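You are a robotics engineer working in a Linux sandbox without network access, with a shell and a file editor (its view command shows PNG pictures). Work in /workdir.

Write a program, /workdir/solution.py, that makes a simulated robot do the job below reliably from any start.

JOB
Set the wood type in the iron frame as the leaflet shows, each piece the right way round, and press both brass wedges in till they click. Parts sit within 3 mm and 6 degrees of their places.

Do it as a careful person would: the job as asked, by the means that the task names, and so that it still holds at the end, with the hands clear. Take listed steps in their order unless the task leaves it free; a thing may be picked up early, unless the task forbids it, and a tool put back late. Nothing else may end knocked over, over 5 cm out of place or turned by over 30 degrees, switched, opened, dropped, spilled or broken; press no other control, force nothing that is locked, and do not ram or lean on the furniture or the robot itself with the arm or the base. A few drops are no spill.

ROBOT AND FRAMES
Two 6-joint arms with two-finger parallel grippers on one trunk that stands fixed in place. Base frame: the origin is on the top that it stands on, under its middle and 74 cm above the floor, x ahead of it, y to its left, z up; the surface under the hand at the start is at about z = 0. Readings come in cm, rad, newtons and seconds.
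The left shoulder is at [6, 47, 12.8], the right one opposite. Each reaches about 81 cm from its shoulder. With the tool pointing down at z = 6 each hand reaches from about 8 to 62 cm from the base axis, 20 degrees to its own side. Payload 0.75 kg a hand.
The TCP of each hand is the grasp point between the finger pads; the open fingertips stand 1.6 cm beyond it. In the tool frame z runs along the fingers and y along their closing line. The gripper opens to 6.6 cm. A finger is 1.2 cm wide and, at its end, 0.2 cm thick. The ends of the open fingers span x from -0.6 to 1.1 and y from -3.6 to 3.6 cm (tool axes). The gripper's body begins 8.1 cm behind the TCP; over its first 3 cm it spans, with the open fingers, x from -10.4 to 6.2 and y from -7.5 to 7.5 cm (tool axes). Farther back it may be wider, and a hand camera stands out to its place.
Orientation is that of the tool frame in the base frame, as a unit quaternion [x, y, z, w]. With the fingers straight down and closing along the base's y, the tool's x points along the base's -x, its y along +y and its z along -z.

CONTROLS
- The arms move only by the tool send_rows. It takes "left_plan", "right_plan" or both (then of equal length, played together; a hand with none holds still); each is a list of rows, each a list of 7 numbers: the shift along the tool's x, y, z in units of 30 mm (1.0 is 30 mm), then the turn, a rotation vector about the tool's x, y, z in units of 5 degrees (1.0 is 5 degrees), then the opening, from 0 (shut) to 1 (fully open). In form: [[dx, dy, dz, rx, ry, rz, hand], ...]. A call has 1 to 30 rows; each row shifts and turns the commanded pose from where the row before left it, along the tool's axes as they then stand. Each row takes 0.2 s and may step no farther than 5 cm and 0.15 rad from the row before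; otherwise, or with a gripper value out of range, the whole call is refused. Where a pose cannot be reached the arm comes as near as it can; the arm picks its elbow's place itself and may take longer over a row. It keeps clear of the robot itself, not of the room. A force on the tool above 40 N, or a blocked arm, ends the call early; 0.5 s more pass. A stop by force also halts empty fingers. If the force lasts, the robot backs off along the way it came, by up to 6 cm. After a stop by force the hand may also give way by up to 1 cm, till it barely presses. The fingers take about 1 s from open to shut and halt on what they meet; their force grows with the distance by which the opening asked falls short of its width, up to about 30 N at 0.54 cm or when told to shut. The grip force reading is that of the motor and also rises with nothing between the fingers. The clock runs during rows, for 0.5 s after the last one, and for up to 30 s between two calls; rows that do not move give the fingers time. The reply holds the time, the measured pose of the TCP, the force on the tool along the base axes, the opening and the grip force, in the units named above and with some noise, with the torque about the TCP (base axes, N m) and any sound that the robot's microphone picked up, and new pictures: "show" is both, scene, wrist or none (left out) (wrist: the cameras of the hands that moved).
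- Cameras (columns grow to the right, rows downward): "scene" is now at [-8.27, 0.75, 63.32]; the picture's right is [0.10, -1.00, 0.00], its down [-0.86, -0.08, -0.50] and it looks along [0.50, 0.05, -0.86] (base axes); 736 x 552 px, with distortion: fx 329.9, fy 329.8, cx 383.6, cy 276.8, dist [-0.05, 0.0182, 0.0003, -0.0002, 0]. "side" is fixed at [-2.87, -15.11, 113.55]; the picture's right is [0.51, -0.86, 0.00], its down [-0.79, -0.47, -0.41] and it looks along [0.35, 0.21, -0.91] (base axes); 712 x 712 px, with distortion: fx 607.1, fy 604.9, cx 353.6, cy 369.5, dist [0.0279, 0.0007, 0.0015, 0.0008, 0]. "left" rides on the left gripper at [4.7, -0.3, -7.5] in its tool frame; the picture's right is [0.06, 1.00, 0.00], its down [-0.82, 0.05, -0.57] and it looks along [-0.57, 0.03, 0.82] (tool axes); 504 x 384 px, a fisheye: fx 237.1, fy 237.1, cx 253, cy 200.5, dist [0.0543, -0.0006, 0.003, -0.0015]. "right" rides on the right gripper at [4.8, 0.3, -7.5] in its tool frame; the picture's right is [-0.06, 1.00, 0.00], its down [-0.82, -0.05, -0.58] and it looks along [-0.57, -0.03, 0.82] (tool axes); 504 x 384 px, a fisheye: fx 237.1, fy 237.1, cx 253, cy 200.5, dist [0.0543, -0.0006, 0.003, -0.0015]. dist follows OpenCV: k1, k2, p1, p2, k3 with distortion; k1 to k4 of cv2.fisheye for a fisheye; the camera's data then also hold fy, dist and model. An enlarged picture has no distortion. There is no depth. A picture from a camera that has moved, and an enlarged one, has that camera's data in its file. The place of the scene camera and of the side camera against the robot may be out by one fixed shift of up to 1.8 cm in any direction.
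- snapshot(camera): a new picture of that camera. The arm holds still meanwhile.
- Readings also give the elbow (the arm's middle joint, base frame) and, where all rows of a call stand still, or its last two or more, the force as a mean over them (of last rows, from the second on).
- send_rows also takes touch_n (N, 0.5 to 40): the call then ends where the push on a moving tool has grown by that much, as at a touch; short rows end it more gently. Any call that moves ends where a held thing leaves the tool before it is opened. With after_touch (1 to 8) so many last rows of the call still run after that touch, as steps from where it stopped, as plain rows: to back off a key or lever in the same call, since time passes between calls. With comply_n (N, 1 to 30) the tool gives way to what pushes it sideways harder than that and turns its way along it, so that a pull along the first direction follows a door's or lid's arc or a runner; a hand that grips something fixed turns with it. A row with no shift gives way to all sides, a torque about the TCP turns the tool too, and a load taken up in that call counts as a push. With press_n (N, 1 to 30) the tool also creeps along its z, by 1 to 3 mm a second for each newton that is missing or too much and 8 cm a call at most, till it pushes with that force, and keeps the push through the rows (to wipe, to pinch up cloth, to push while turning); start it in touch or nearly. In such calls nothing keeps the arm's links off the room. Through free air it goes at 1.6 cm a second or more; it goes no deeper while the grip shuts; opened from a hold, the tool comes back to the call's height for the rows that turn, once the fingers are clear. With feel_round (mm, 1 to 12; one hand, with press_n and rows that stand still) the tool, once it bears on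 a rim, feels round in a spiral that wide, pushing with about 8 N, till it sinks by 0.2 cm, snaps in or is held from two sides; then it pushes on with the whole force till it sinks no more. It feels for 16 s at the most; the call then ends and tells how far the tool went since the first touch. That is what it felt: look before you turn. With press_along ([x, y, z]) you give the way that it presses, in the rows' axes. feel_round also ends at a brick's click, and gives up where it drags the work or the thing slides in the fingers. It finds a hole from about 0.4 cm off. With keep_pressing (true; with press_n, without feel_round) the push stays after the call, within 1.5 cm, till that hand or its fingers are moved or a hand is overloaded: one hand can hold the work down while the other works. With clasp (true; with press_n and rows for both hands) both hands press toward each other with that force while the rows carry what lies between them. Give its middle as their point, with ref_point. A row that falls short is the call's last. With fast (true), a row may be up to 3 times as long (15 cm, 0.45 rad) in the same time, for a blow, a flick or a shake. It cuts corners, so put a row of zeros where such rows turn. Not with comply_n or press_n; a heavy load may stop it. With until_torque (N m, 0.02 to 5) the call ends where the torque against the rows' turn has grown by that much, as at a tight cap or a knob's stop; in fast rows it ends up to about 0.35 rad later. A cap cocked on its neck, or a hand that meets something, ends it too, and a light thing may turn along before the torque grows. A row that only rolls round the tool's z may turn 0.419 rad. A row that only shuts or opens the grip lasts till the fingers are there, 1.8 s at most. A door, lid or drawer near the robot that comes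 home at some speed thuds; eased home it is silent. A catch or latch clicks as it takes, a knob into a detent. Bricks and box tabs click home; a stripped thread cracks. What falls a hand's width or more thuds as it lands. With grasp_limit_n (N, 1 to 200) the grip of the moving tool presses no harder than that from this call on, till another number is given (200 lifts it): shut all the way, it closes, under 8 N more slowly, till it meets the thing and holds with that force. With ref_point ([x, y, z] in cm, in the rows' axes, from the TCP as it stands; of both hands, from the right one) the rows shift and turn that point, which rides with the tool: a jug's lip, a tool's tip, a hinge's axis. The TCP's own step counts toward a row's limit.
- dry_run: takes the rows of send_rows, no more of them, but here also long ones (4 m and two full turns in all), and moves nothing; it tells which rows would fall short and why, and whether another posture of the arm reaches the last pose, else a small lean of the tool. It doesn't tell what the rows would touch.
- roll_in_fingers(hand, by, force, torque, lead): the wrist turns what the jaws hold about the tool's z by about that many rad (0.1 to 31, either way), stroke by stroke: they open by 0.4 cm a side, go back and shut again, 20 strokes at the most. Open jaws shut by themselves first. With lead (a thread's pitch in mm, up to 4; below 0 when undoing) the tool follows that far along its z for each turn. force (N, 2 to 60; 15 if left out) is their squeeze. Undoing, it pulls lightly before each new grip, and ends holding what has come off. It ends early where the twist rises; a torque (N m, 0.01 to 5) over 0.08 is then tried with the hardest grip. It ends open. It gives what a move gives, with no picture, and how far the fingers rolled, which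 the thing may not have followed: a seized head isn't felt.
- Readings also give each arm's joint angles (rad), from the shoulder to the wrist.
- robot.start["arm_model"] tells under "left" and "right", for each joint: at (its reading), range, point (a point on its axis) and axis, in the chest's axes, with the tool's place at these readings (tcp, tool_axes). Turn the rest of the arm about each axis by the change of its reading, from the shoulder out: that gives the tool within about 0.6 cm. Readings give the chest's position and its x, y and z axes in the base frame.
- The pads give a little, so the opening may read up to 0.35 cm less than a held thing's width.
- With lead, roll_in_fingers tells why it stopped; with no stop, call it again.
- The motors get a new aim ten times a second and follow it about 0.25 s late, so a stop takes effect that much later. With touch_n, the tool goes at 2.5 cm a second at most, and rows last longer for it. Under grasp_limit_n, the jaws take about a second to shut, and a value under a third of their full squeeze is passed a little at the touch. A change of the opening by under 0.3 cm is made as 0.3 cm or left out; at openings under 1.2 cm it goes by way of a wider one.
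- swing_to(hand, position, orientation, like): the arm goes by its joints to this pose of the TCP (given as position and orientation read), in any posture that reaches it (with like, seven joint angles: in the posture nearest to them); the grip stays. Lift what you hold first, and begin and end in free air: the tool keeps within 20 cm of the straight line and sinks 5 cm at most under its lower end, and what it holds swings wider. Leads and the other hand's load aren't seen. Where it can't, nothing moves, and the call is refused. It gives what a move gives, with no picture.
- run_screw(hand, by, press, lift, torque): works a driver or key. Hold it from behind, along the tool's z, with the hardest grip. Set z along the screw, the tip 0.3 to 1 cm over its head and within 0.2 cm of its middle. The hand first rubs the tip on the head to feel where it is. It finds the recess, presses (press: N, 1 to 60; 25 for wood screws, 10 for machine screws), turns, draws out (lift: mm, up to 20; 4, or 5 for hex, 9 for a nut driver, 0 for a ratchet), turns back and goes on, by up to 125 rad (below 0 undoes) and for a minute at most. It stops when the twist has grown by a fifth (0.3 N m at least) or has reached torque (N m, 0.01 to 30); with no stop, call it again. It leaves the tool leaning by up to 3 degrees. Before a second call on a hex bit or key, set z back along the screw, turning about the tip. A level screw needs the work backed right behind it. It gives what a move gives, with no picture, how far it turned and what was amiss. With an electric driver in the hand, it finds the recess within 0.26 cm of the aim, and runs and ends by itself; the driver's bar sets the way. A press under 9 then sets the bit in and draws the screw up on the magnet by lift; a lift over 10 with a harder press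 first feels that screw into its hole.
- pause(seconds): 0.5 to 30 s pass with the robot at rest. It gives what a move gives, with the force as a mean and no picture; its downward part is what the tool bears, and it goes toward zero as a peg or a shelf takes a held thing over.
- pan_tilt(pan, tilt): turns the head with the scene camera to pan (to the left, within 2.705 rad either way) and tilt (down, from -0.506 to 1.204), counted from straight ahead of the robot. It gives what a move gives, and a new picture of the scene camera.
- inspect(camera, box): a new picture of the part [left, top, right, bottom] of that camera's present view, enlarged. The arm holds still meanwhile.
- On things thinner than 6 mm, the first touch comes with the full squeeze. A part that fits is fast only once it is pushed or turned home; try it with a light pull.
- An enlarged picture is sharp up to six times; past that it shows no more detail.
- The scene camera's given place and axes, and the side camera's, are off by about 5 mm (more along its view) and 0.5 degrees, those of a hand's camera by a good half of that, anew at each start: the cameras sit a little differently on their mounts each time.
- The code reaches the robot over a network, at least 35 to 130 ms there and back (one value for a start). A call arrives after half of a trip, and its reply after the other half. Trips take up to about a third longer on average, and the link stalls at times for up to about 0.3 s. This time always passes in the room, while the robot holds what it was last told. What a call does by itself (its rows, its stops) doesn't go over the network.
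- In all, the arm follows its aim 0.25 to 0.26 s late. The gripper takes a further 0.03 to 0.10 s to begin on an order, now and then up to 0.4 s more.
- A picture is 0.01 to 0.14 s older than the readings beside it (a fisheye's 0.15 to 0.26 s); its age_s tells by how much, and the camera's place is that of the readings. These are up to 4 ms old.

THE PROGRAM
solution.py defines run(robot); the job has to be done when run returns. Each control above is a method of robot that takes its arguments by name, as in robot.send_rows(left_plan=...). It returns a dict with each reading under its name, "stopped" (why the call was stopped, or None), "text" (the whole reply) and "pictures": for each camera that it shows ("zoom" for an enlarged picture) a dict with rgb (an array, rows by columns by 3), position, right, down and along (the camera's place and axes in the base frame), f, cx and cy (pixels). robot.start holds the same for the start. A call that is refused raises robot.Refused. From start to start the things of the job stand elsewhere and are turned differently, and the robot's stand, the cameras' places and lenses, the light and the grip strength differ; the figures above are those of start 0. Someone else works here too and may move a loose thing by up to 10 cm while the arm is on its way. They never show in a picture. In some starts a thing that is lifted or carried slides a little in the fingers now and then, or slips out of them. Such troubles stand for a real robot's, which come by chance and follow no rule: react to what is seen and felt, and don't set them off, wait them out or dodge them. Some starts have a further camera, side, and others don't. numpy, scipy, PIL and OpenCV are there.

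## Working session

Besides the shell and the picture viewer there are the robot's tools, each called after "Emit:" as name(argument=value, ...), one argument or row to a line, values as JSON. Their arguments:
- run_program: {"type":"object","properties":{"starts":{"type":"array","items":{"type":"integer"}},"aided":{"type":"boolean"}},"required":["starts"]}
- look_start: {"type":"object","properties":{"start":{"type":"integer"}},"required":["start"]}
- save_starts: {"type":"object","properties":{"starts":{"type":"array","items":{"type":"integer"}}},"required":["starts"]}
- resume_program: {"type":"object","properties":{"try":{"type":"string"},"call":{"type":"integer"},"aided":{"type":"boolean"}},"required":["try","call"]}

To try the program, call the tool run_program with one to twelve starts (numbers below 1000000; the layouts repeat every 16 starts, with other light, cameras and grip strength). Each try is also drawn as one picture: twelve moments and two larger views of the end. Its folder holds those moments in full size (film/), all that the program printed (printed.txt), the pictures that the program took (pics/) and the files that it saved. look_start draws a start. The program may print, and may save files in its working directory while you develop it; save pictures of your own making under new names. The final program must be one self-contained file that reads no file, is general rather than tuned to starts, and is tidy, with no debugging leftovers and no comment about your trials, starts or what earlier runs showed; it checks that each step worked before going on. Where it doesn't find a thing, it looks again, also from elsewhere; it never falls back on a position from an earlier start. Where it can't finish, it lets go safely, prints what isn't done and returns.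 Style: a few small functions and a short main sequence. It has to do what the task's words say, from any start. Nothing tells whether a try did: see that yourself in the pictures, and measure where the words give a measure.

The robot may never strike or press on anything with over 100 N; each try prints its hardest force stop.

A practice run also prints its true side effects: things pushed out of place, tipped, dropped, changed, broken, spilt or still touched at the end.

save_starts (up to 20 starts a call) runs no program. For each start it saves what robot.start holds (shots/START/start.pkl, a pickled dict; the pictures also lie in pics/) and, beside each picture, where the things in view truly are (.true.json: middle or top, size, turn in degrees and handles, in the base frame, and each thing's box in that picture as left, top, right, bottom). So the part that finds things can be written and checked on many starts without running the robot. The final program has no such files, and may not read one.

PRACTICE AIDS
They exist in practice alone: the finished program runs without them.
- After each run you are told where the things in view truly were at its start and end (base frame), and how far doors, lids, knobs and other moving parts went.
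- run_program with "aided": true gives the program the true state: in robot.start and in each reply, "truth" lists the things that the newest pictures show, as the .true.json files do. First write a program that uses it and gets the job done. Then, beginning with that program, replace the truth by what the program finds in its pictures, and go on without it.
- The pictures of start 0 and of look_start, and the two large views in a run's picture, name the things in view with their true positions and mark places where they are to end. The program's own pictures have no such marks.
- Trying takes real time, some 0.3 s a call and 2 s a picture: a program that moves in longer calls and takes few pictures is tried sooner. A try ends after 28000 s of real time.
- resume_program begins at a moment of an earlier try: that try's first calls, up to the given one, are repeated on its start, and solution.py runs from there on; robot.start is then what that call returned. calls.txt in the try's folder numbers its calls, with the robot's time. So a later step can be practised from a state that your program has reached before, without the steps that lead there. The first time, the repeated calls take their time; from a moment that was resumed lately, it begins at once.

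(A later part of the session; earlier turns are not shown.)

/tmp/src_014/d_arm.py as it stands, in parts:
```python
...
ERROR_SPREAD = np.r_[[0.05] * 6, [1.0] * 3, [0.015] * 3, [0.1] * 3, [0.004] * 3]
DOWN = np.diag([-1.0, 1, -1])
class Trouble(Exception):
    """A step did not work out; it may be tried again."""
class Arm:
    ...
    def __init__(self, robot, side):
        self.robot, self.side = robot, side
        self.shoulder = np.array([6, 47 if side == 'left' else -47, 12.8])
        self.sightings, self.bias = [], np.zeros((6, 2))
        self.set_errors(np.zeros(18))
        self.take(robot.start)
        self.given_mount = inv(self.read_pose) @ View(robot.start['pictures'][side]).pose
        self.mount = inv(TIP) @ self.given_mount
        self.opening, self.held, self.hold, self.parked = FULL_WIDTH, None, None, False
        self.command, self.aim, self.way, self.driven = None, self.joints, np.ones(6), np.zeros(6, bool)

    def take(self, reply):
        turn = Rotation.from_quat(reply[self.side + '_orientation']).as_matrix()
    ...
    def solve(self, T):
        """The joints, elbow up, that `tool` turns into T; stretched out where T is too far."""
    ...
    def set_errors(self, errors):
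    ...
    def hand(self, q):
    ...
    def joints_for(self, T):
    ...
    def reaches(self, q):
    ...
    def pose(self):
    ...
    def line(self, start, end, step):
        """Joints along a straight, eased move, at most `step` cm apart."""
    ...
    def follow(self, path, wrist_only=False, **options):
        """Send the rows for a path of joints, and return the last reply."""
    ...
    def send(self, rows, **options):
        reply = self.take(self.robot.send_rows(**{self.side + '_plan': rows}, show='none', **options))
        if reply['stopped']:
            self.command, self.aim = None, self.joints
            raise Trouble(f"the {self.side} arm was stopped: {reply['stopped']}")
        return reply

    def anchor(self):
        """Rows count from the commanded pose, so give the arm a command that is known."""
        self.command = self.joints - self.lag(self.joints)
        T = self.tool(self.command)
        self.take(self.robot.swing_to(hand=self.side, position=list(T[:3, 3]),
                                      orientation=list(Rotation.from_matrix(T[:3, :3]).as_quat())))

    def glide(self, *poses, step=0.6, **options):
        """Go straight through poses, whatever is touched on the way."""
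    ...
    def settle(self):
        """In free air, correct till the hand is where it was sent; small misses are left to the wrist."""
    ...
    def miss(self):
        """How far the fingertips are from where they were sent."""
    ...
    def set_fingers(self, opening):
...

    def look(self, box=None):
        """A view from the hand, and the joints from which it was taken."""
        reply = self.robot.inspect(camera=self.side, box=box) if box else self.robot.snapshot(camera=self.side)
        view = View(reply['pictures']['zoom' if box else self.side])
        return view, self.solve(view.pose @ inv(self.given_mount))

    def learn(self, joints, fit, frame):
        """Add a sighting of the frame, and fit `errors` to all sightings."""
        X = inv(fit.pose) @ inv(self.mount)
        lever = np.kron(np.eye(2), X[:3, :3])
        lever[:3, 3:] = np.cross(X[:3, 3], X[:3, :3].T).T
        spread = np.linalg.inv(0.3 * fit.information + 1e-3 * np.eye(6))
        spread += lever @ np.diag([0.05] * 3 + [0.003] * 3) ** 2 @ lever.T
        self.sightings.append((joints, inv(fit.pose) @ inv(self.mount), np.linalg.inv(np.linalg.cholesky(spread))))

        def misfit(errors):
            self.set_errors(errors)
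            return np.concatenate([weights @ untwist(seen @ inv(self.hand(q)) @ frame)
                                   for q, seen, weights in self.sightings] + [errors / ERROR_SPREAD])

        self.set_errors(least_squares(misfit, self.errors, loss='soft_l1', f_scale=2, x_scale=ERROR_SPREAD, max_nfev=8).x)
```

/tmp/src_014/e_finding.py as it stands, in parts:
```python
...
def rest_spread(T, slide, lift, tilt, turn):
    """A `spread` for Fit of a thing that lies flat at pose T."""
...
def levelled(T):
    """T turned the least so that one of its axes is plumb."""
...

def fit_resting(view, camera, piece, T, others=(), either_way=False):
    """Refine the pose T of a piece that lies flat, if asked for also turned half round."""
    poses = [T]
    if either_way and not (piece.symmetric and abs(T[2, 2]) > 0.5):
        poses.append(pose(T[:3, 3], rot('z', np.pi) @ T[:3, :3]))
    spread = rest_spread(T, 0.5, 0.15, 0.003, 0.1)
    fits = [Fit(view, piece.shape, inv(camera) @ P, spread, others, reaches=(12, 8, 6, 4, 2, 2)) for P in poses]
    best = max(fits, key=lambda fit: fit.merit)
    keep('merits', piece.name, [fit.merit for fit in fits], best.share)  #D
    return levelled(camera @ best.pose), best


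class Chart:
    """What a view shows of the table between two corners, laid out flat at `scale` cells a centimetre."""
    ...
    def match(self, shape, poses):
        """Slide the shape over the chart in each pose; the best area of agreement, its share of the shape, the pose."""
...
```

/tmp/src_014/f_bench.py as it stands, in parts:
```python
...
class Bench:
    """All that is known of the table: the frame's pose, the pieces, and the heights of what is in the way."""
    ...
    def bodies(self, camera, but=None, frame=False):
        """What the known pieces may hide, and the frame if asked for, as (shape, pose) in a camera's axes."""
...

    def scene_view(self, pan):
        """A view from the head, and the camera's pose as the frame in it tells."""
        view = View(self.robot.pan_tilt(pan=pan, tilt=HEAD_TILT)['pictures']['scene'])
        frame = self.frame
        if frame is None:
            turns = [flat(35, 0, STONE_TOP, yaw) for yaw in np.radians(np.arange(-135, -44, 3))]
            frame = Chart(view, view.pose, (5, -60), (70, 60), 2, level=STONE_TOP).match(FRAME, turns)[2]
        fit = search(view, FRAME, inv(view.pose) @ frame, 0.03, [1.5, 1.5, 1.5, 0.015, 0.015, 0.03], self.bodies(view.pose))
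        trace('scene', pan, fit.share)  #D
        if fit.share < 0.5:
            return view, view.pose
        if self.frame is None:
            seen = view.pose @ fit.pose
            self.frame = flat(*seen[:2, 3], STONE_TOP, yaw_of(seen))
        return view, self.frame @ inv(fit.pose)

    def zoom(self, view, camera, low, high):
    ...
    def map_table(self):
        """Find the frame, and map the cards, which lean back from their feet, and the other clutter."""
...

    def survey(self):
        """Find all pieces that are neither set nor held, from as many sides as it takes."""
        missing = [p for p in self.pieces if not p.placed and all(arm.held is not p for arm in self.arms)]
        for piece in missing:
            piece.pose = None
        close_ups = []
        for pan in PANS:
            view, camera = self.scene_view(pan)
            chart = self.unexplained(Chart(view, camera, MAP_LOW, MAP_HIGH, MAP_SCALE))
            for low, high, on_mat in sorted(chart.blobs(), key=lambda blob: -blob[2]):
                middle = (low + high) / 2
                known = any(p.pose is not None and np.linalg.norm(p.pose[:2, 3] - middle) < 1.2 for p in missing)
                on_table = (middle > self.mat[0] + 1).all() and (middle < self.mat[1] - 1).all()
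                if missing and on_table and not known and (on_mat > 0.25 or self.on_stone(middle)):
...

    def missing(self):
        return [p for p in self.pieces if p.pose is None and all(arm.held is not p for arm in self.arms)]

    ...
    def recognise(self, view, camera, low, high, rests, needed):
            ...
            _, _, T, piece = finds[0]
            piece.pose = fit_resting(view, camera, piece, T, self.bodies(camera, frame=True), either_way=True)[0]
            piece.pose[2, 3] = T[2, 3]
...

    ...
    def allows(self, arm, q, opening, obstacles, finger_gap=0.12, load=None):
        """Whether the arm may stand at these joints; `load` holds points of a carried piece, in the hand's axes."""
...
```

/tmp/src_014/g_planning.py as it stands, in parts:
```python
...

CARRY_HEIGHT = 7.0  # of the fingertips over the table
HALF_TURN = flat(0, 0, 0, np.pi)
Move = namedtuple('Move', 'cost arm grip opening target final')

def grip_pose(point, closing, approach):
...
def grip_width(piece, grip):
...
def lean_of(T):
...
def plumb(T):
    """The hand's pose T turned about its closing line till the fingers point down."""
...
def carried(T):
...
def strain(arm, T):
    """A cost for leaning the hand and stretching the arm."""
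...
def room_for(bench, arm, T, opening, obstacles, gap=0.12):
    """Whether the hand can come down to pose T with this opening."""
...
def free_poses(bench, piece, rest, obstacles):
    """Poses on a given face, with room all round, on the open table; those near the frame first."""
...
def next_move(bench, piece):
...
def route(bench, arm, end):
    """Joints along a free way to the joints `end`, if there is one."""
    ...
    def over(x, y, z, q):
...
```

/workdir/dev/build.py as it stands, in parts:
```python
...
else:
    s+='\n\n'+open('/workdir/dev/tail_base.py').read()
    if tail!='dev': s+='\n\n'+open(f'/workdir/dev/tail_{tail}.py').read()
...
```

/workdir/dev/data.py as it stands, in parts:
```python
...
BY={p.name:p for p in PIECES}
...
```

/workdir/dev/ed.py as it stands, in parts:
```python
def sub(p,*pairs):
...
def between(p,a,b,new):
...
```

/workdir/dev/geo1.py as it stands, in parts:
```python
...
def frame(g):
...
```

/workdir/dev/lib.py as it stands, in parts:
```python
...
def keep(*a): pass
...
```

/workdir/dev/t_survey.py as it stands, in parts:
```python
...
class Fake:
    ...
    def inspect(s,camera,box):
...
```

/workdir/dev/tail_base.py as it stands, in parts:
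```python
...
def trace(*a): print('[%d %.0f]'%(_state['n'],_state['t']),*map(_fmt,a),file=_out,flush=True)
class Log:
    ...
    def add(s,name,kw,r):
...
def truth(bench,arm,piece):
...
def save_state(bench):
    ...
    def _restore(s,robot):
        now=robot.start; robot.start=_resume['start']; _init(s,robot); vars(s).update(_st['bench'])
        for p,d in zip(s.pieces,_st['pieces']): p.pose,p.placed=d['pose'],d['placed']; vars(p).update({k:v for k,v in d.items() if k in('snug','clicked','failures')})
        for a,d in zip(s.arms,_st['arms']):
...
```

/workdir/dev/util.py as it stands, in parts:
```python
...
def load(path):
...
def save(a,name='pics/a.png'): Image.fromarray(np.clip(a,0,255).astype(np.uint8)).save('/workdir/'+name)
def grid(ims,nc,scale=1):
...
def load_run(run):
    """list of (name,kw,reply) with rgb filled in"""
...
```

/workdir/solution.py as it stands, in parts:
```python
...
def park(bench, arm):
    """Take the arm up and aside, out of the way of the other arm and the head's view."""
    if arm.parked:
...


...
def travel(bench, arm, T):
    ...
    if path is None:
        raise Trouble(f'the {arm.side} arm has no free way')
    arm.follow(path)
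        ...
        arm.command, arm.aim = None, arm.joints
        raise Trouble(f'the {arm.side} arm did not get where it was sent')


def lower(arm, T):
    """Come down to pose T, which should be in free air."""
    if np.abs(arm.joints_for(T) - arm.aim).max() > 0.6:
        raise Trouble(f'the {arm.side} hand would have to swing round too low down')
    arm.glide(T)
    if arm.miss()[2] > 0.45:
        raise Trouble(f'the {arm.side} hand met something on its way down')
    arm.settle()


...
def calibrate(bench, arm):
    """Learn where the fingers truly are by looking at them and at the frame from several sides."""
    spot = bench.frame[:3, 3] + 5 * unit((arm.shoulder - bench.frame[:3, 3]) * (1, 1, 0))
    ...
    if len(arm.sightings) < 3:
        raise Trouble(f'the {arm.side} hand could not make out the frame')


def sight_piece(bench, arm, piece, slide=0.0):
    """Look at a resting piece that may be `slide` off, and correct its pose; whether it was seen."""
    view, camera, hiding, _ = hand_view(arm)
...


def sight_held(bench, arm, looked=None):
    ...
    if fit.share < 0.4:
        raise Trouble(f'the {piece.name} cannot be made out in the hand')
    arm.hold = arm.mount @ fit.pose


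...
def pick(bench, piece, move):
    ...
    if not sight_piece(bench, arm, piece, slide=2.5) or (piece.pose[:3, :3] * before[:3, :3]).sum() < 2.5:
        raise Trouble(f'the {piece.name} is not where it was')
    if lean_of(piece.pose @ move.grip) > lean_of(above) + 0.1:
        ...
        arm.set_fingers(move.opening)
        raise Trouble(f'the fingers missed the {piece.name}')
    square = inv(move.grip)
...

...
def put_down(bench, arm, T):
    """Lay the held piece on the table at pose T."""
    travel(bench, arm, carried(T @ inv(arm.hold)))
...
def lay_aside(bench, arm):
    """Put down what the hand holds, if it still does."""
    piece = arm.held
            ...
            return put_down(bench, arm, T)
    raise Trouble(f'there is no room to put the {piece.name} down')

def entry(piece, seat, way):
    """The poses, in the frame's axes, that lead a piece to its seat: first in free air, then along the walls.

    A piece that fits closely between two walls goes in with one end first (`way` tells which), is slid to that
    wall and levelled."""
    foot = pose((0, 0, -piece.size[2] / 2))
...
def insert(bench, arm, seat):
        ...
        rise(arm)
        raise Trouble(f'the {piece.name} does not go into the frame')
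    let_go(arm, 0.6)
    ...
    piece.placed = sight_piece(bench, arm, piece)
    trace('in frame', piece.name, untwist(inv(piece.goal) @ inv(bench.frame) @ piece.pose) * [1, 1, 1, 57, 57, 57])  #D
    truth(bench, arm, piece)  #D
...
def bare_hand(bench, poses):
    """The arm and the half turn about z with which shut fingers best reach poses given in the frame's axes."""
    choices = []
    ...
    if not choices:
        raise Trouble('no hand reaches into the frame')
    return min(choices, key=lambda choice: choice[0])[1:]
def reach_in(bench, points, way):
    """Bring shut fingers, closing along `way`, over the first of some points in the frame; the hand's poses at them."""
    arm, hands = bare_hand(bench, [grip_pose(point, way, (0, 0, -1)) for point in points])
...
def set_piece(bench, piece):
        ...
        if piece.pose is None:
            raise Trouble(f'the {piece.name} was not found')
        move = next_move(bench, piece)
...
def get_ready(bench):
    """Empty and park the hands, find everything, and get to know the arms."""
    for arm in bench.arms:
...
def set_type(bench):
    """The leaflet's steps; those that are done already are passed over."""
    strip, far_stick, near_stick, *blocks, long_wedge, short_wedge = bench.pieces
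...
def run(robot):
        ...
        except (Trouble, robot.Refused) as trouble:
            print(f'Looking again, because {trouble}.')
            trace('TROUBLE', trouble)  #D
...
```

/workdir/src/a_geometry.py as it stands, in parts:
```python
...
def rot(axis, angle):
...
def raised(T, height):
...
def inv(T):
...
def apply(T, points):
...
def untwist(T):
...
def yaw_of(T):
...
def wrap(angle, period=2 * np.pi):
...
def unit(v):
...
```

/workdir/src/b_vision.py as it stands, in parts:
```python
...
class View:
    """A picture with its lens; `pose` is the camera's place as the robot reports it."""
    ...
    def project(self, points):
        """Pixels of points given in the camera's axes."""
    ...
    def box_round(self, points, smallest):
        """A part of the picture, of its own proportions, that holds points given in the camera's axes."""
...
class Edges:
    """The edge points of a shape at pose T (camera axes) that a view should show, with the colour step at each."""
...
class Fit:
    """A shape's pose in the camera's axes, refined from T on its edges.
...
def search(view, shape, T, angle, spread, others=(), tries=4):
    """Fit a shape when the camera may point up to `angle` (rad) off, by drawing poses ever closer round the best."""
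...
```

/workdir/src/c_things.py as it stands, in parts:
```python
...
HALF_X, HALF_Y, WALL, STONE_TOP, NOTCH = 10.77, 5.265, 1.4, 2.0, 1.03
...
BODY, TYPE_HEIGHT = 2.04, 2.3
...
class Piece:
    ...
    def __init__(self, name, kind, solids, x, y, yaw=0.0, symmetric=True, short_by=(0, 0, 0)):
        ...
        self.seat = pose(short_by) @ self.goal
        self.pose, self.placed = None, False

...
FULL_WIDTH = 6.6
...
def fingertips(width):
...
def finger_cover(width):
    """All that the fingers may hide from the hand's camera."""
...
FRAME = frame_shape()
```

View /workdir/pics/a.png

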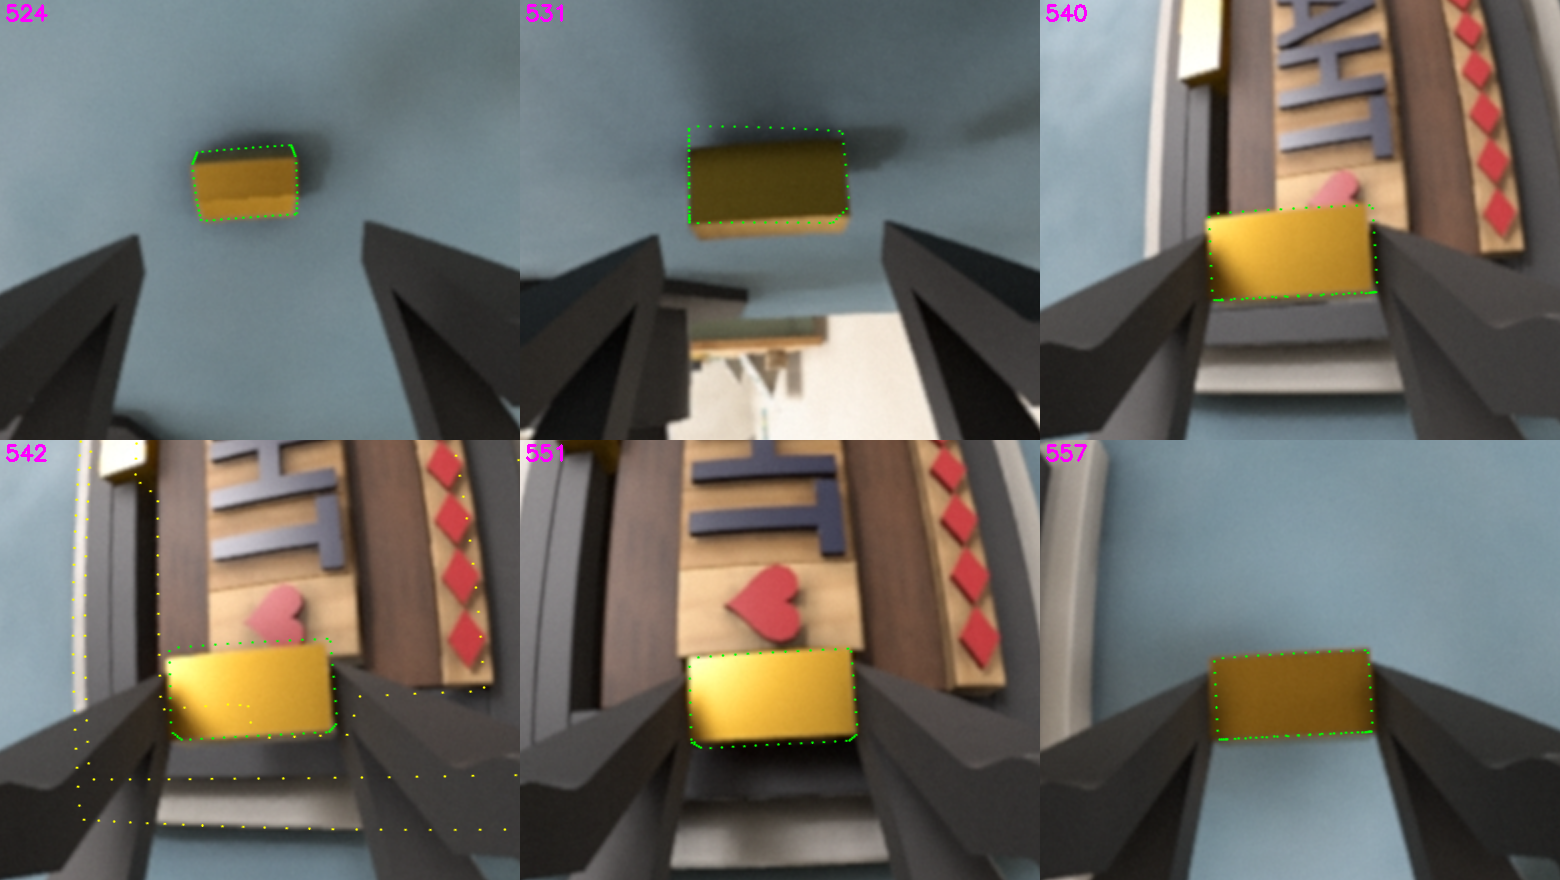

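```bash
cd /workdir/dev; cat > t_tmp.py <<'E'
from data import *
run='014_start1'
log=load_run('/workdir/runs/'+run); K=pickle.load(open(f'/workdir/runs/{run}/keep.pkl','rb'))
print([ (t['name'],t['size']) for t in log[1][2]['truth'] if 'wedge' in t['name']])
ims=[]
for n in (475,484,493,508):
    e=[e for e in K['held']+K['piece'] if e[0]==n][0]
    view=View(list(log[n][2]['pictures'].values())[0]); sh=BY[e[1]].shape; sc=4
    img=cv2.resize(view.rgb,None,fx=sc,fy=sc,interpolation=cv2.INTER_CUBIC)
    for a,b in sh.solids[0].edges:
        p=view.project(apply(e[2],np.linspace(a,b,12)))
        for q in p: cv2.circle(img,tuple((((q+.5)*sc-.5)*16).astype(int)),14,(0,255,0),-1,cv2.LINE_AA,4)
    c=(view.project(e[2][:3,3])*sc).astype(int)
    ims.append(img[c[1]-180:c[1]+180,c[0]-330:c[0]+330])
    print(n,'eye in piece axes',inv(e[2])[:3,3])
save(grid(ims,2))
E
python t_tmp.py
```

```text
[('long brass wedge', [5.0, 1.8, 2.2]), ('short brass wedge', [1.8, 3.4, 2.2])]
475 eye in piece axes [ 0.17 15.83  4.89]
484 eye in piece axes [ 0.15  3.72 10.72]
493 eye in piece axes [-0.16  0.99 10.86]
508 eye in piece axes [-0.16  0.98 10.84]
```

View /workdir/pics/a.png

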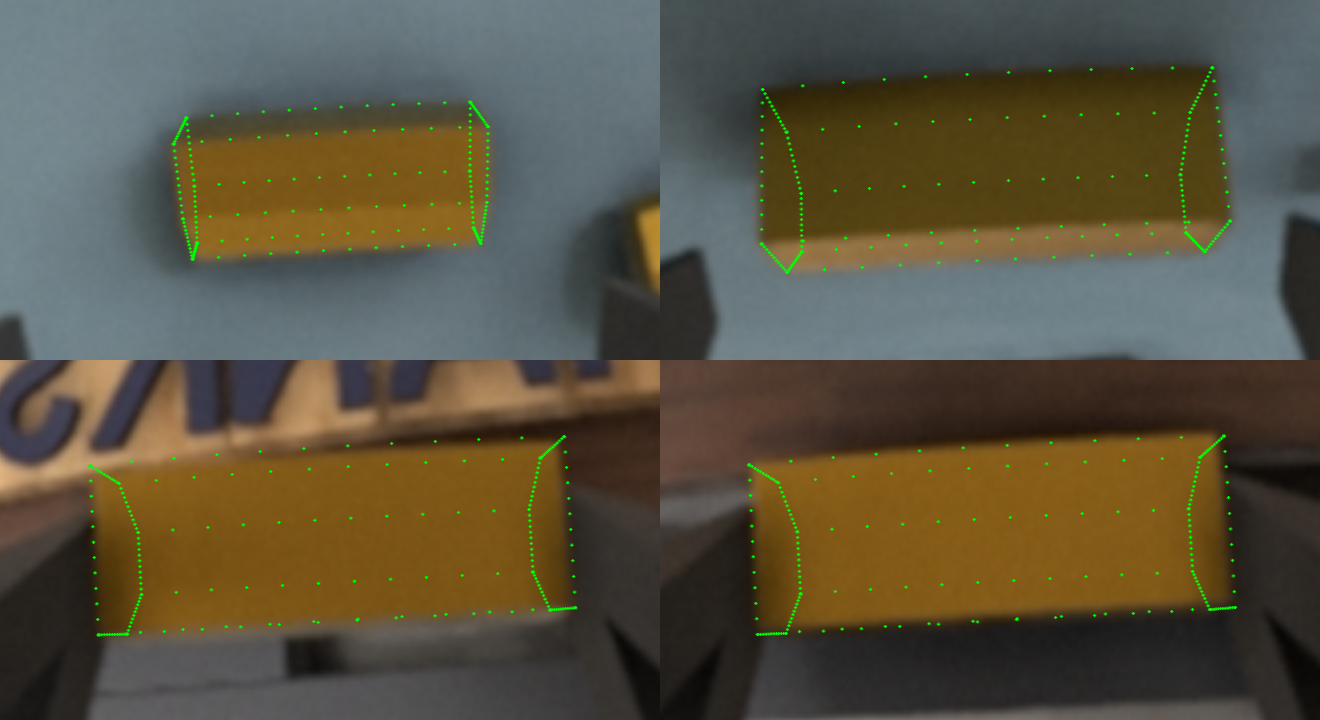

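```bash
cd /workdir/dev; python - <<'E'
from ed import *
# ---- arm
sub('src/d_arm.py',
"        self.opening, self.held, self.hold, self.parked = FULL_WIDTH, None, None, False\n",
"        self.opening, self.parked, self.heard = FULL_WIDTH, False, []\n        self.held, self.hold, self.first_hold = None, None, None\n",
"self.joints, np.ones(6), np.zeros(6, bool)\n","self.joints, np.ones(6), np.zeros(6, bool)\n        self.expected = self.joints\n",
"        if reply['stopped']:\n            self.command, self.aim = None, self.joints\n",
"        self.heard.append(reply.get('heard') or '')\n        if reply['stopped']:\n            self.start_afresh()\n",
"    def anchor(self):",
'''    def start_afresh(self):
        """Go on from where the arm is, not from where it was sent."""
        self.command, self.aim = None, self.joints

    def anchor(self):''')
between('src/d_arm.py','    def look(self',None,'''    def look(self, box=None):
        """A view from the hand; it also holds the joints from which it was taken, and what the fingers may hide."""
        reply = self.robot.inspect(camera=self.side, box=box) if box else self.robot.snapshot(camera=self.side)
        view = View(reply['pictures']['zoom' if box else self.side])
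        view.joints = self.solve(view.pose @ inv(self.given_mount))
        view.fingers = [(finger_cover(round(self.width, 1)), inv(self.mount))]
        return view

    def camera(self, view):
        return self.hand(view.joints) @ self.mount

    def note(self, joints, fit):
        """Keep a sighting of the frame: the joints, the hand's pose in the frame's axes, and how far to trust it."""
        seen = inv(fit.pose) @ inv(self.mount)
        lever = np.kron(np.eye(2), seen[:3, :3])
        lever[:3, 3:] = np.cross(seen[:3, 3], seen[:3, :3].T).T
        spread = np.linalg.inv(0.3 * fit.information + 1e-3 * np.eye(6))
        spread += lever @ np.diag([0.05] * 3 + [0.003] * 3) ** 2 @ lever.T
        self.sightings.append((joints, seen, np.linalg.inv(np.linalg.cholesky(spread))))

    def learn(self, frame):
        """Fit `errors` to all sightings of the frame."""
        def misfit(errors):
            self.set_errors(errors)
            return np.concatenate([weights @ untwist(seen @ inv(self.hand(q)) @ frame)
                                   for q, seen, weights in self.sightings] + [errors / ERROR_SPREAD])

        self.set_errors(least_squares(misfit, self.errors, loss='soft_l1', f_scale=2, x_scale=ERROR_SPREAD, max_nfev=8).x)
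''')
sub('src/e_finding.py','''def fit_resting(view, camera, piece, T, others=(), either_way=False):
    """Refine the pose T of a piece that lies flat, if asked for also turned half round."""
    poses = [T]
    if either_way and not (piece.symmetric and abs(T[2, 2]) > 0.5):
        poses.append(pose(T[:3, 3], rot('z', np.pi) @ T[:3, :3]))
    spread = rest_spread(T, 0.5, 0.15, 0.003, 0.1)
''','''def fit_resting(view, camera, piece, poses, others=(), either_way=False):
    """Refine the best of some poses of a piece that lies flat, if asked for also turned half round."""
    if either_way and not (piece.symmetric and abs(poses[0][2, 2]) > 0.5):
        poses = poses + [pose(T[:3, 3], rot('z', np.pi) @ T[:3, :3]) for T in poses]
    spread = rest_spread(poses[0], 0.5, 0.15, 0.003, 0.1)
''')
sub('src/f_bench.py','fit_resting(view, camera, piece, T, self','fit_resting(view, camera, piece, [T], self')
E
cat > ../src/h_actions.py <<'E'
# ---------------------------------------------------------------- moving about and looking

CALIBRATION_VIEWS = ((0, 0, 25), (70, 0, 21), (140, -20, 19), (30, -30, 19), (-40, 0, 17), (-90, -20, 19),
                     (-140, -20, 19), (0, 0, 17))  # the hand's turn and lean in degrees, and its distance


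def home(arm):
    return pose((26, arm.shoulder[1] * 0.93, 32), DOWN)


def park(bench, arm):
    """Take the arm up and aside, out of the way of the other arm and the head's view."""
    if arm.parked:
        return
    rise(arm)
    end, up = arm.joints_for(home(arm)), arm.joints_for(raised(arm.pose, max(0, 25 - arm.pose[2, 3])))
    path = None if bench.heights is None else route(bench, arm, end)
    arm.follow(path or arm.line(arm.aim, up, 3) + arm.line(up, end, 3))
    arm.parked = True


def rise(arm):
    T = arm.hand(arm.aim)
    if T[2, 3] < CARRY_HEIGHT - 0.3:
        arm.glide(raised(T, CARRY_HEIGHT - T[2, 3]), step=1.0)


def travel(bench, arm, T):
    for other in bench.arms:
        if other is not arm:
            park(bench, other)
    rise(arm)
    path = route(bench, arm, arm.joints_for(T))
    if path is None:
        raise Trouble(f'the {arm.side} arm has no free way')
    arm.follow(path)
    if np.linalg.norm(arm.miss()) > 1.5:
        arm.start_afresh()
        raise Trouble(f'the {arm.side} arm did not get where it was sent')


def lower(arm, T):
    """Come down to pose T, which should be in free air."""
    if np.abs(arm.joints_for(T) - arm.aim).max() > 0.6:
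        raise Trouble(f'the {arm.side} hand would have to swing round too low down')
    arm.glide(T)
    if arm.miss()[2] > 0.45:
        raise Trouble(f'the {arm.side} hand met something on its way down')
    arm.settle()


def fit_frame(bench, arm, view, angle=0.0):
    """Fit the frame in a view from the hand that may point `angle` off; None if it can't be made out."""
    camera = arm.camera(view)
    others = view.fingers + bench.bodies(camera) + ([(arm.held.cover, inv(arm.mount) @ arm.hold)] if arm.held else [])
    if angle:
        fit = search(view, FRAME, inv(camera) @ bench.frame, angle, [20 * angle] * 3 + [1.5 * angle] * 3, others)
    else:
        fit = Fit(view, FRAME, inv(camera) @ bench.frame, [0.15] * 3 + [0.008] * 3, others, reaches=(5, 4, 3, 2, 2))
    trace('frame', arm.side, fit.share, fit.count, untwist(inv(bench.frame) @ camera @ fit.pose) * [1, 1, 1, 57, 57, 57])  #D
    keep('frame', fit.pose)  #D
    return fit if fit.share > 0.55 and fit.count > 50 else None


def sight_frame(bench, arm, views, angle=0.0):
    """Learn the arm's errors from views of the frame."""
    for view in views:
        fit = fit_frame(bench, arm, view, angle)
        if fit:
            arm.note(view.joints, fit)
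    arm.learn(bench.frame)


def sight_fingers(arm):
    """Find where the hand's camera sits from how it sees the fingertips; whether they were made out."""
    shape, expected = fingertips(arm.width), inv(arm.mount)
    view = arm.look(View(arm.robot.start['pictures'][arm.side]).box_round(apply(expected, shape.corners) * (1.15, 1.15, 1), 0.3))
    poses = [pose(shift) @ expected for shift in product(np.arange(-1, 1.01, 0.1), np.arange(-1, 1.01, 0.1), (-0.5, 0, 0.5))]
    T = poses[Edges(view, shape, expected).scores(np.array(poses), 4).argmax()]
    fit = Fit(view, shape, T, [0.5] * 3 + [0.002] * 3, reaches=(14, 8, 5, 3, 2, 2))
    trace('fingers', arm.side, fit.share, untwist(inv(fit.pose) @ expected))  #D
    if fit.share > 0.6:
        arm.mount = inv(fit.pose)
    return fit.share > 0.6


def calibrate(bench, arm):
    """Learn where the fingers truly are by looking at them and at the frame from several sides."""
    spot = bench.frame[:3, 3] + 5 * unit((arm.shoulder - bench.frame[:3, 3]) * (1, 1, 0))
    inward, fingers_seen, views = math.atan2(*(spot - arm.shoulder)[1::-1]), False, []
    arm.set_fingers(4.5)
    for yaw, lean, distance in CALIBRATION_VIEWS:
        turn = rot('z', inward + np.radians(yaw)) @ DOWN @ rot('y', -np.radians(lean))
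        T = pose(spot - turn @ (arm.mount[:3, 3] + distance * arm.mount[:3, 2]), turn)
        if bench.allows(arm, arm.joints_for(T), FULL_WIDTH, bench.obstacles(), finger_gap=1.5):
            travel(bench, arm, T)
            fingers_seen = fingers_seen or sight_fingers(arm)
            if fingers_seen:
                views.append(arm.look())
                sight_frame(bench, arm, views[-1:], 0.14 if len(arm.sightings) < 2 else 0.08)
    arm.sightings = []
    sight_frame(bench, arm, views)
    if len(arm.sightings) < 4:
        arm.sightings = []
        raise Trouble(f'the {arm.side} hand could not make out the frame')


def sight_piece(bench, arm, piece, slide=0.0, needed=0.5):
    """Look at a resting piece that may be `slide` off, and correct its pose; whether it was seen."""
    view, T = arm.look(), piece.pose
    camera, poses = arm.camera(view), [T]
    if slide:
        places = apply(T, piece.hull)[:, :2]
        chart = Chart(view, camera, places.min(0) - slide, places.max(0) + slide, 7, view.fingers, level=T[2, 3])
        turns = np.arange(-4, 5) * (0.02 if piece.size[0] > 10 else 0.08)
        poses.append(chart.match(piece.shape, [pose(T[:3, 3], rot('z', turn) @ T[:3, :3]) for turn in turns])[2])
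    T, fit = fit_resting(view, camera, piece, poses, view.fingers + bench.bodies(camera, piece, frame=True), slide > 1)
    trace('piece', piece.name, fit.share, fit.count, T[:3, 3], T[:3, 3] - piece.pose[:3, 3])  #D
    keep('piece', piece.name, fit.pose)  #D
    if fit.share > needed:
        piece.pose = T
    return fit.share > needed


def sight_held(bench, arm, view):
    """Find how the held piece now sits between the fingers; whether it was made out.

    Brass mirrors what is round it, so a wedge is fitted without regard to its background, and kept from tilting."""
    piece, plain = arm.held, arm.held.kind == 'wedge'
    others = view.fingers + ([] if plain else bench.bodies(arm.camera(view), frame=True))
    across, gripped = np.abs(arm.hold[1, :3]).round(), inv(arm.mount) @ arm.first_hold
    spread = np.r_[0.15 - 0.1 * across, 0.006 + (not plain) * 0.2 / piece.size[0] * across]
    fit = Fit(view, piece.shape, gripped, spread, others, reaches=(8, 6, 4, 2, 2))
    if fit.share < 0.7:
        turns = [0] if plain else np.arange(-8, 9) * 0.25 / piece.size[0]
        slips = [inv(arm.mount) @ pose((x, 0, z), rot('y', turn)) @ arm.first_hold
                 for x, z, turn in product(np.arange(-1.5, 1.6, 0.15), np.arange(-0.45, 1.1, 0.15), turns)]
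        scores = Edges(view, piece.shape, gripped, others).scores(np.array(slips), 3)
        slipped = Fit(view, piece.shape, slips[scores.argmax()], spread, others)
        trace('   slip?', fit.share, fit.count, slipped.share, slipped.count)  #D
        if slipped.count > 1.2 * fit.count and slipped.share > 0.5:
            fit, arm.first_hold = slipped, arm.mount @ slipped.pose
    trace('held', piece.name, fit.share, fit.count, untwist(inv(gripped) @ fit.pose) * [1, 1, 1, 57, 57, 57])  #D
    keep('held', piece.name, fit.pose)  #D
    if fit.share > 0.4:
        arm.hold = arm.mount @ fit.pose
    return fit.share > 0.4


# ---------------------------------------------------------------- handling the pieces

def pick(bench, piece, move):
    """Look at a piece from above and again from close by, take it and lift it."""
    arm, width, before = move.arm, grip_width(piece, move.grip), piece.pose
    arm.opening, above = move.opening, carried(piece.pose @ move.grip)
    if lean_of(above) > 0.5 and bench.allows(arm, arm.joints_for(plumb(above)), arm.opening, bench.obstacles()):
        above = plumb(above)
    travel(bench, arm, above)
    if not sight_piece(bench, arm, piece, slide=2.5) or (piece.pose[:3, :3] * before[:3, :3]).sum() < 2.5:
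        raise Trouble(f'the {piece.name} is not where it was')
    leaning = lean_of(piece.pose @ move.grip) > lean_of(above) + 0.1
    if leaning:
        travel(bench, arm, carried(piece.pose @ move.grip))
    lower(arm, raised(piece.pose @ move.grip, 1.4))
    if not sight_piece(bench, arm, piece, slide=0.8, needed=0.7 if leaning else 0.5) and not leaning:
        raise Trouble(f'the {piece.name} is not where it was')
    lower(arm, piece.pose @ move.grip)
    hold = inv(arm.pose) @ piece.pose
    arm.set_fingers(0)
    trace('gripped', piece.name, arm.width, width, untwist(hold @ move.grip) * [1, 1, 1, 57, 57, 57])  #D
    if not width - 0.5 < arm.width < width + 0.25:
        arm.set_fingers(move.opening)
        raise Trouble(f'the fingers missed the {piece.name}')
    arm.hold = arm.first_hold = pose(hold[:3, 3] * (1, 0, 1), inv(move.grip)[:3, :3])
    arm.held, piece.pose = piece, None
    rise(arm)


def let_go(arm, spare):
    piece = arm.held
    piece.pose, arm.held = levelled(arm.pose @ arm.hold), None
    arm.set_fingers(arm.width + spare)
    arm.aim = arm.joints


def put_down(bench, arm, T):
    """Lay the held piece on the table at pose T."""
    travel(bench, arm, carried(T @ inv(arm.hold)))
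    sight_held(bench, arm, arm.look())
    lower(arm, raised(T @ inv(arm.hold), 0.8))
    arm.glide(raised(T @ inv(arm.hold), -0.1), step=0.3)
    let_go(arm, 1.2)
    rise(arm)


def lay_aside(bench, arm):
    """Put down what the hand holds, if it still does."""
    piece = arm.held
    arm.set_fingers(0)
    if arm.width < grip_width(piece, inv(arm.hold)) - 0.6:
        arm.held = None
        return
    rise(arm)
    obstacles = bench.obstacles()
    for T in free_poses(bench, piece, levelled(arm.pose @ arm.hold)[:3, :3], obstacles):
        if room_for(bench, arm, T @ inv(arm.hold), arm.width + 1.2, obstacles):
            return put_down(bench, arm, T)
    raise Trouble(f'there is no room to put the {piece.name} down')


def entry(piece, seat, way):
    """The poses, in the frame's axes, that lead a piece to its seat: first in free air, then along the walls.

    A piece that fits closely between two walls goes in with one end first (`way` tells which), is slid to that
    wall and levelled."""
    foot = pose((0, 0, -piece.size[2] / 2))

    def at(forward, aside, height, tilt=0.0):
        turn = Rotation.from_rotvec(way * tilt * piece.goal[:3, 1]).as_matrix() @ seat[:3, :3]
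        return pose(seat[:3, 3] * (1, 1, 0) + way * forward * piece.goal[:3, 0] + (0, aside, height), turn) @ inv(foot)

    if piece.kind == 'block':
        gap = way * min(0.6, (HALF_X - seat[0, 3] - piece.size[0] / 2) / 2)
        return [at(gap, 0, TYPE_HEIGHT + 0.5), at(gap, 0, WALL + 0.35)], [at(gap, 0, 0.25), at(-0.25 * way, 0, 0.25)]
    if piece.kind == 'wedge':
        tilt = math.asin(1.1 / piece.size[0])
        return ([at(-0.45, 0, TYPE_HEIGHT + 0.9, tilt), at(-0.45, 0, WALL + 0.9, tilt)],
                [at(-0.45, 0, WALL, tilt), at(0.35, 0, WALL, tilt), at(0.3, 0, WALL - 0.55), at(0.1, 0, 0.5)])
    aside = -np.sign(seat[1, 3]) if abs(seat[1, 3]) > 3 else 0
    return ([at(-0.7, aside, WALL + 1.5, 0.09)],
            [at(-0.7, aside, WALL - 0.1, 0.09), at(0.5, aside, WALL - 0.1, 0.09), at(0.45, aside, 0.4), at(0, aside, 0.2),
             at(0, -0.2 * aside, 0.15), at(0, -0.1 * aside, -0.05)])


def try_entry(bench, arm, seat, way):
    """Lead the held piece into the frame; whether it got down to its seat."""
    piece = arm.held
    free, touching = entry(piece, seat, way)
    travel(bench, arm, carried(bench.frame @ free[0] @ inv(arm.hold)))
    if not sight_held(bench, arm, arm.look()):
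        raise Trouble(f'the {piece.name} cannot be made out in the hand')
    lower(arm, bench.frame @ free[0] @ inv(arm.hold))
    view = arm.look()
    sight_held(bench, arm, view)
    sight_frame(bench, arm, [view])
    for T in free:
        lower(arm, bench.frame @ T @ inv(arm.hold))
    for T in touching:
        arm.glide(bench.frame @ T @ inv(arm.hold), step=0.4)
        trace('touch', untwist(inv(bench.frame) @ arm.pose @ arm.hold @ inv(T))[3:] * 57, (inv(bench.frame) @ arm.pose @ arm.hold)[:3, 3] - seat[:3, 3], 'aim', T[:3, 3] - seat[:3, 3], arm.force, arm.joints[2])  #D
        truth(bench, arm, piece)  #D
    sight_held(bench, arm, arm.look())
    at = inv(bench.frame) @ arm.pose @ arm.hold
    trace('seated', at[:3, 3] - seat[:3, 3], untwist(at @ inv(seat))[3:] * 57)  #D
    return at[2, 3] - piece.goal[2, 3] < (1.1 if piece.kind == 'wedge' else 0.65)


def insert(bench, arm, seat):
    """Set the held piece on its seat in the frame, and see that it is there."""
    piece = arm.held
    way = np.sign((piece.goal[:3, 0] @ (seat @ inv(arm.hold))[:3, :3]) @ (-1, 1, 0))
    if not any(try_entry(bench, arm, seat, way * end) for end in (1, -1, 1)):
        raise Trouble(f'the {piece.name} does not go into the frame')
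    let_go(arm, 0.6)
    piece.pose[2, 3] = STONE_TOP + piece.goal[2, 3]
    rise(arm)
    seen = sight_piece(bench, arm, piece, needed=0.4)
    trace('in frame', piece.name, untwist(inv(piece.goal) @ inv(bench.frame) @ piece.pose) * [1, 1, 1, 57, 57, 57])  #D
    truth(bench, arm, piece)  #D
    if not (seen and bench.is_set(piece)):
        raise Trouble(f'the {piece.name} was not seen in its place')


def bare_hand(bench, poses):
    """The arm and the half turn about z with which shut fingers best reach poses given in the frame's axes."""
    choices = []
    for arm, turn, lean in product(bench.arms, (np.eye(4), HALF_TURN), np.radians([0, 10, 20])):
        outward = unit((bench.frame[:3, 3] - arm.shoulder) * (1, 1, 0))
        tipped = Rotation.from_rotvec(lean * np.cross(outward, (0, 0, 1))).as_matrix()
        hands = [pose((bench.frame @ T)[:3, 3], tipped @ (bench.frame @ T @ turn)[:3, :3]) for T in poses]
        joints = [arm.joints_for(T) for T in hands + [carried(hands[0])]]
        if all(arm.reaches(q) and bench.allows(arm, q, 0, bench.obstacles(), finger_gap=-2) for q in joints):
            choices.append((strain(arm, hands[0]) + 0.3 * arm.parked + 0.05 * abs(joints[0][5] - arm.aim[5]), arm, hands))
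    if not choices:
        raise Trouble('no hand reaches into the frame')
    return min(choices, key=lambda choice: choice[0])[1:]


def reach_in(bench, points, way):
    """Bring shut fingers, closing along `way`, over the first of some points in the frame; the hand's poses at them."""
    arm, hands = bare_hand(bench, [grip_pose(point, way, (0, 0, -1)) for point in points])
    arm.opening = 0.0
    travel(bench, arm, carried(hands[0]))
    sight_frame(bench, arm, [arm.look()])
    return arm, hands


def push(bench, pieces, start, end):
    """Close pieces up by pushing them along the stone, with shut fingertips, from one point of the frame to another."""
    save_state(bench)  #D
    step = (start, *(piece.moves for piece in pieces))
    if step in bench.done:
        return
    start, end = np.array(start), np.array(end)
    way = unit((end - start) * (1, 1, 0))
    arm, (above, first, last, back) = reach_in(bench, [(*start[:2], TYPE_HEIGHT + 0.3), start, end, end - 0.5 * way], way)
    lower(arm, above)
    lower(arm, raised(first, 0.6))
    arm.glide(first, last, step=0.3)
    short = (end - (inv(bench.frame) @ arm.pose)[:3, 3]) @ way
    trace('pushed', (inv(bench.frame) @ arm.pose)[:3, 3], end, arm.force, short)  #D
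    arm.glide(back, step=0.3)
    rise(arm)
    if short > 0.6:
        raise Trouble(f'the {pieces[0].name} does not close up')
    bench.done.add(step)
    for piece in pieces:
        piece.pose = bench.frame @ piece.goal
        truth(bench, arm, piece)  #D


def press(bench, wedge):
    """Press a wedge down, harder each time, till it clicks."""
    save_state(bench)  #D
    if wedge.name in bench.done:
        return
    arm, (above,) = reach_in(bench, [(*wedge.goal[:2, 3], wedge.size[2] + 1.0)], wedge.goal[:3, 1])
    lower(arm, above)
    arm.heard = []
    for force in (6, 14, 21, 28):
        arm.send([[0] * 7] * 12, press_n=force)
        trace('press', force, (inv(bench.frame) @ arm.pose)[:3, 3], arm.force, arm.heard)  #D
        if any(word in sound for sound in arm.heard for word in ('snap', 'click')):
            bench.done.add(wedge.name)
            break
    arm.send([[0, 0, -0.3, 0, 0, 0, 0]] * 6)
    arm.start_afresh()
    rise(arm)
    truth(bench, arm, wedge)  #D
    if wedge.name not in bench.done:
        raise Trouble(f'the {wedge.name} did not click')


# ---------------------------------------------------------------- the job

def set_piece(bench, piece):
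    """Bring a piece into the frame, by way of the table if it has to be turned or to change hands."""
    save_state(bench)  #D
    while not bench.is_set(piece):
        if piece.pose is None:
            raise Trouble(f'the {piece.name} was not found')
        if piece.moves >= MOST_MOVES:
            raise Trouble(f'the {piece.name} has been moved too often')
        move = next_move(bench, piece)
        trace('MOVE', piece.name, move.arm.side, 'final' if move.final else move.target[:3, 3], move.cost, move.opening,  #D
              np.degrees(lean_of(piece.pose @ move.grip)), np.degrees(lean_of(move.target @ move.grip)))  #D
        pick(bench, piece, move)
        piece.moves += 1
        if move.final:
            insert(bench, move.arm, move.target)
        else:
            put_down(bench, move.arm, move.target)


def clear_hands(bench):
    for arm in bench.arms:
        if arm.held:
            lay_aside(bench, arm)
    for arm in bench.arms:
        park(bench, arm)


def get_ready(bench):
    """Empty and park the hands, find everything, and get to know the arms."""
    clear_hands(bench)
    if bench.heights is None:
        bench.map_table()
    bench.survey()
    for arm in bench.arms:
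        if not arm.sightings:
            calibrate(bench, arm)
            trace('errors', np.degrees(arm.errors[:6]), arm.errors[6:9], np.degrees(arm.errors[9:12]))  #D


def set_type(bench):
    """The leaflet's steps; those that are done already are passed over."""
    strip, far_stick, near_stick, *blocks, long_wedge, short_wedge = bench.pieces
    set_piece(bench, strip)
    set_piece(bench, far_stick)
    push(bench, [far_stick, strip], (0, -0.9, 0.7), (0, 1.9, 0.7))
    for piece in [near_stick] + blocks:
        set_piece(bench, piece)
    push(bench, [near_stick] + blocks, (0, -5.78, 1.0), (0, -4.4, 0.8))
    push(bench, blocks[::-1], (11.1, -0.2, 1.2), (10.0, -0.2, 1.2))
    for wedge in (long_wedge, short_wedge):
        set_piece(bench, wedge)
        press(bench, wedge)
    clear_hands(bench)
    bench.check_frame()


def run(robot):
    bench = Bench(robot)
    for _ in range(8):
        try:
            get_ready(bench)
            set_type(bench)
            return
        except (Trouble, robot.Refused) as trouble:
            print(f'Looking again, because {trouble}.')
            trace('TROUBLE', trouble)  #D
E
python - <<'E'
from ed import *
sub('src/c_things.py',"self.pose, self.placed = None, False","self.pose, self.moves = None, 0")
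sub('src/g_planning.py',"CARRY_HEIGHT = 7.0  # of the fingertips over the table\n","CARRY_HEIGHT = 7.0  # of the fingertips over the table\nMOST_MOVES = 8  # of one piece\n")
sub('src/f_bench.py','''        """Find all pieces that are neither set nor held, from as many sides as it takes."""
        missing = [p for p in self.pieces if not p.placed and all(arm.held is not p for arm in self.arms)]
''','''        """Find all pieces that are not in their places, from as many sides as it takes."""
        if any(self.is_set(piece) for piece in self.pieces):
            self.check_frame()
        missing = [piece for piece in self.pieces if not self.is_set(piece)]
''',
"    def scene_view(self",'''    def is_set(self, piece):
        """Whether a piece stands in the frame the right way round, near enough to be pushed to its place."""
        if piece.pose is None:
            return False
        at = inv(self.frame) @ piece.pose
        low, high = np.sort([piece.seat[:3, 3], piece.goal[:3, 3]], axis=0)
        turn = wrap(yaw_of(at) - yaw_of(piece.goal), np.pi if piece.symmetric else 2 * np.pi)
        return bool(at[2, 2] > 0.99 and abs(turn) < 0.2 and ((at[:3, 3] > low - 0.8) & (at[:3, 3] < high + 0.8)).all())

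    def scene_view(self''',
"    def survey(self):",'''    def check_frame(self):
        """Look at the pieces that should be in the frame, and forget the pose of any that is not seen there."""
        view, camera = self.scene_view(0)
        corners = apply(self.frame, FRAME.corners)[:, :2]
        view = self.zoom(view, camera, corners.min(0), corners.max(0))
        fit = Fit(view, FRAME, inv(camera) @ self.frame, [0.5] * 3 + [0.008] * 3, self.bodies(camera))
        camera, inside = self.frame @ inv(fit.pose), [piece for piece in self.pieces if self.is_set(piece)]
        trace('check', fit.share, fit.count)  #D
        keep('frame', fit.pose)  #D
        for piece in inside:
            others = [(FRAME, fit.pose)] + [(p.shape, inv(camera) @ p.pose) for p in inside if p is not piece]
            T, seen = fit_resting(view, camera, piece, [piece.pose], others, either_way=True)
            trace('   check', piece.name, seen.share, seen.count, untwist(inv(piece.goal) @ inv(self.frame) @ T) * [1, 1, 1, 57, 57, 57])  #D
            keep('piece', piece.name, seen.pose)  #D
            piece.pose = T if seen.share > 0.35 else None

    def survey(self):''',
"[p for p in self.pieces if p.pose is None and all(arm.held is not p for arm in self.arms)]","[piece for piece in self.pieces if piece.pose is None]")
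sub('dev/tail_base.py',"p.pose,p.placed=d['pose'],d['placed']; vars(p).update({k:v for k,v in d.items() if k in('snug','clicked','failures')})","vars(p).update({k:v for k,v in d.items() if k not in('goal','seat','hull','size')})")
E
cd ..; python dev/build.py
```

```text
built 1637 lines
```

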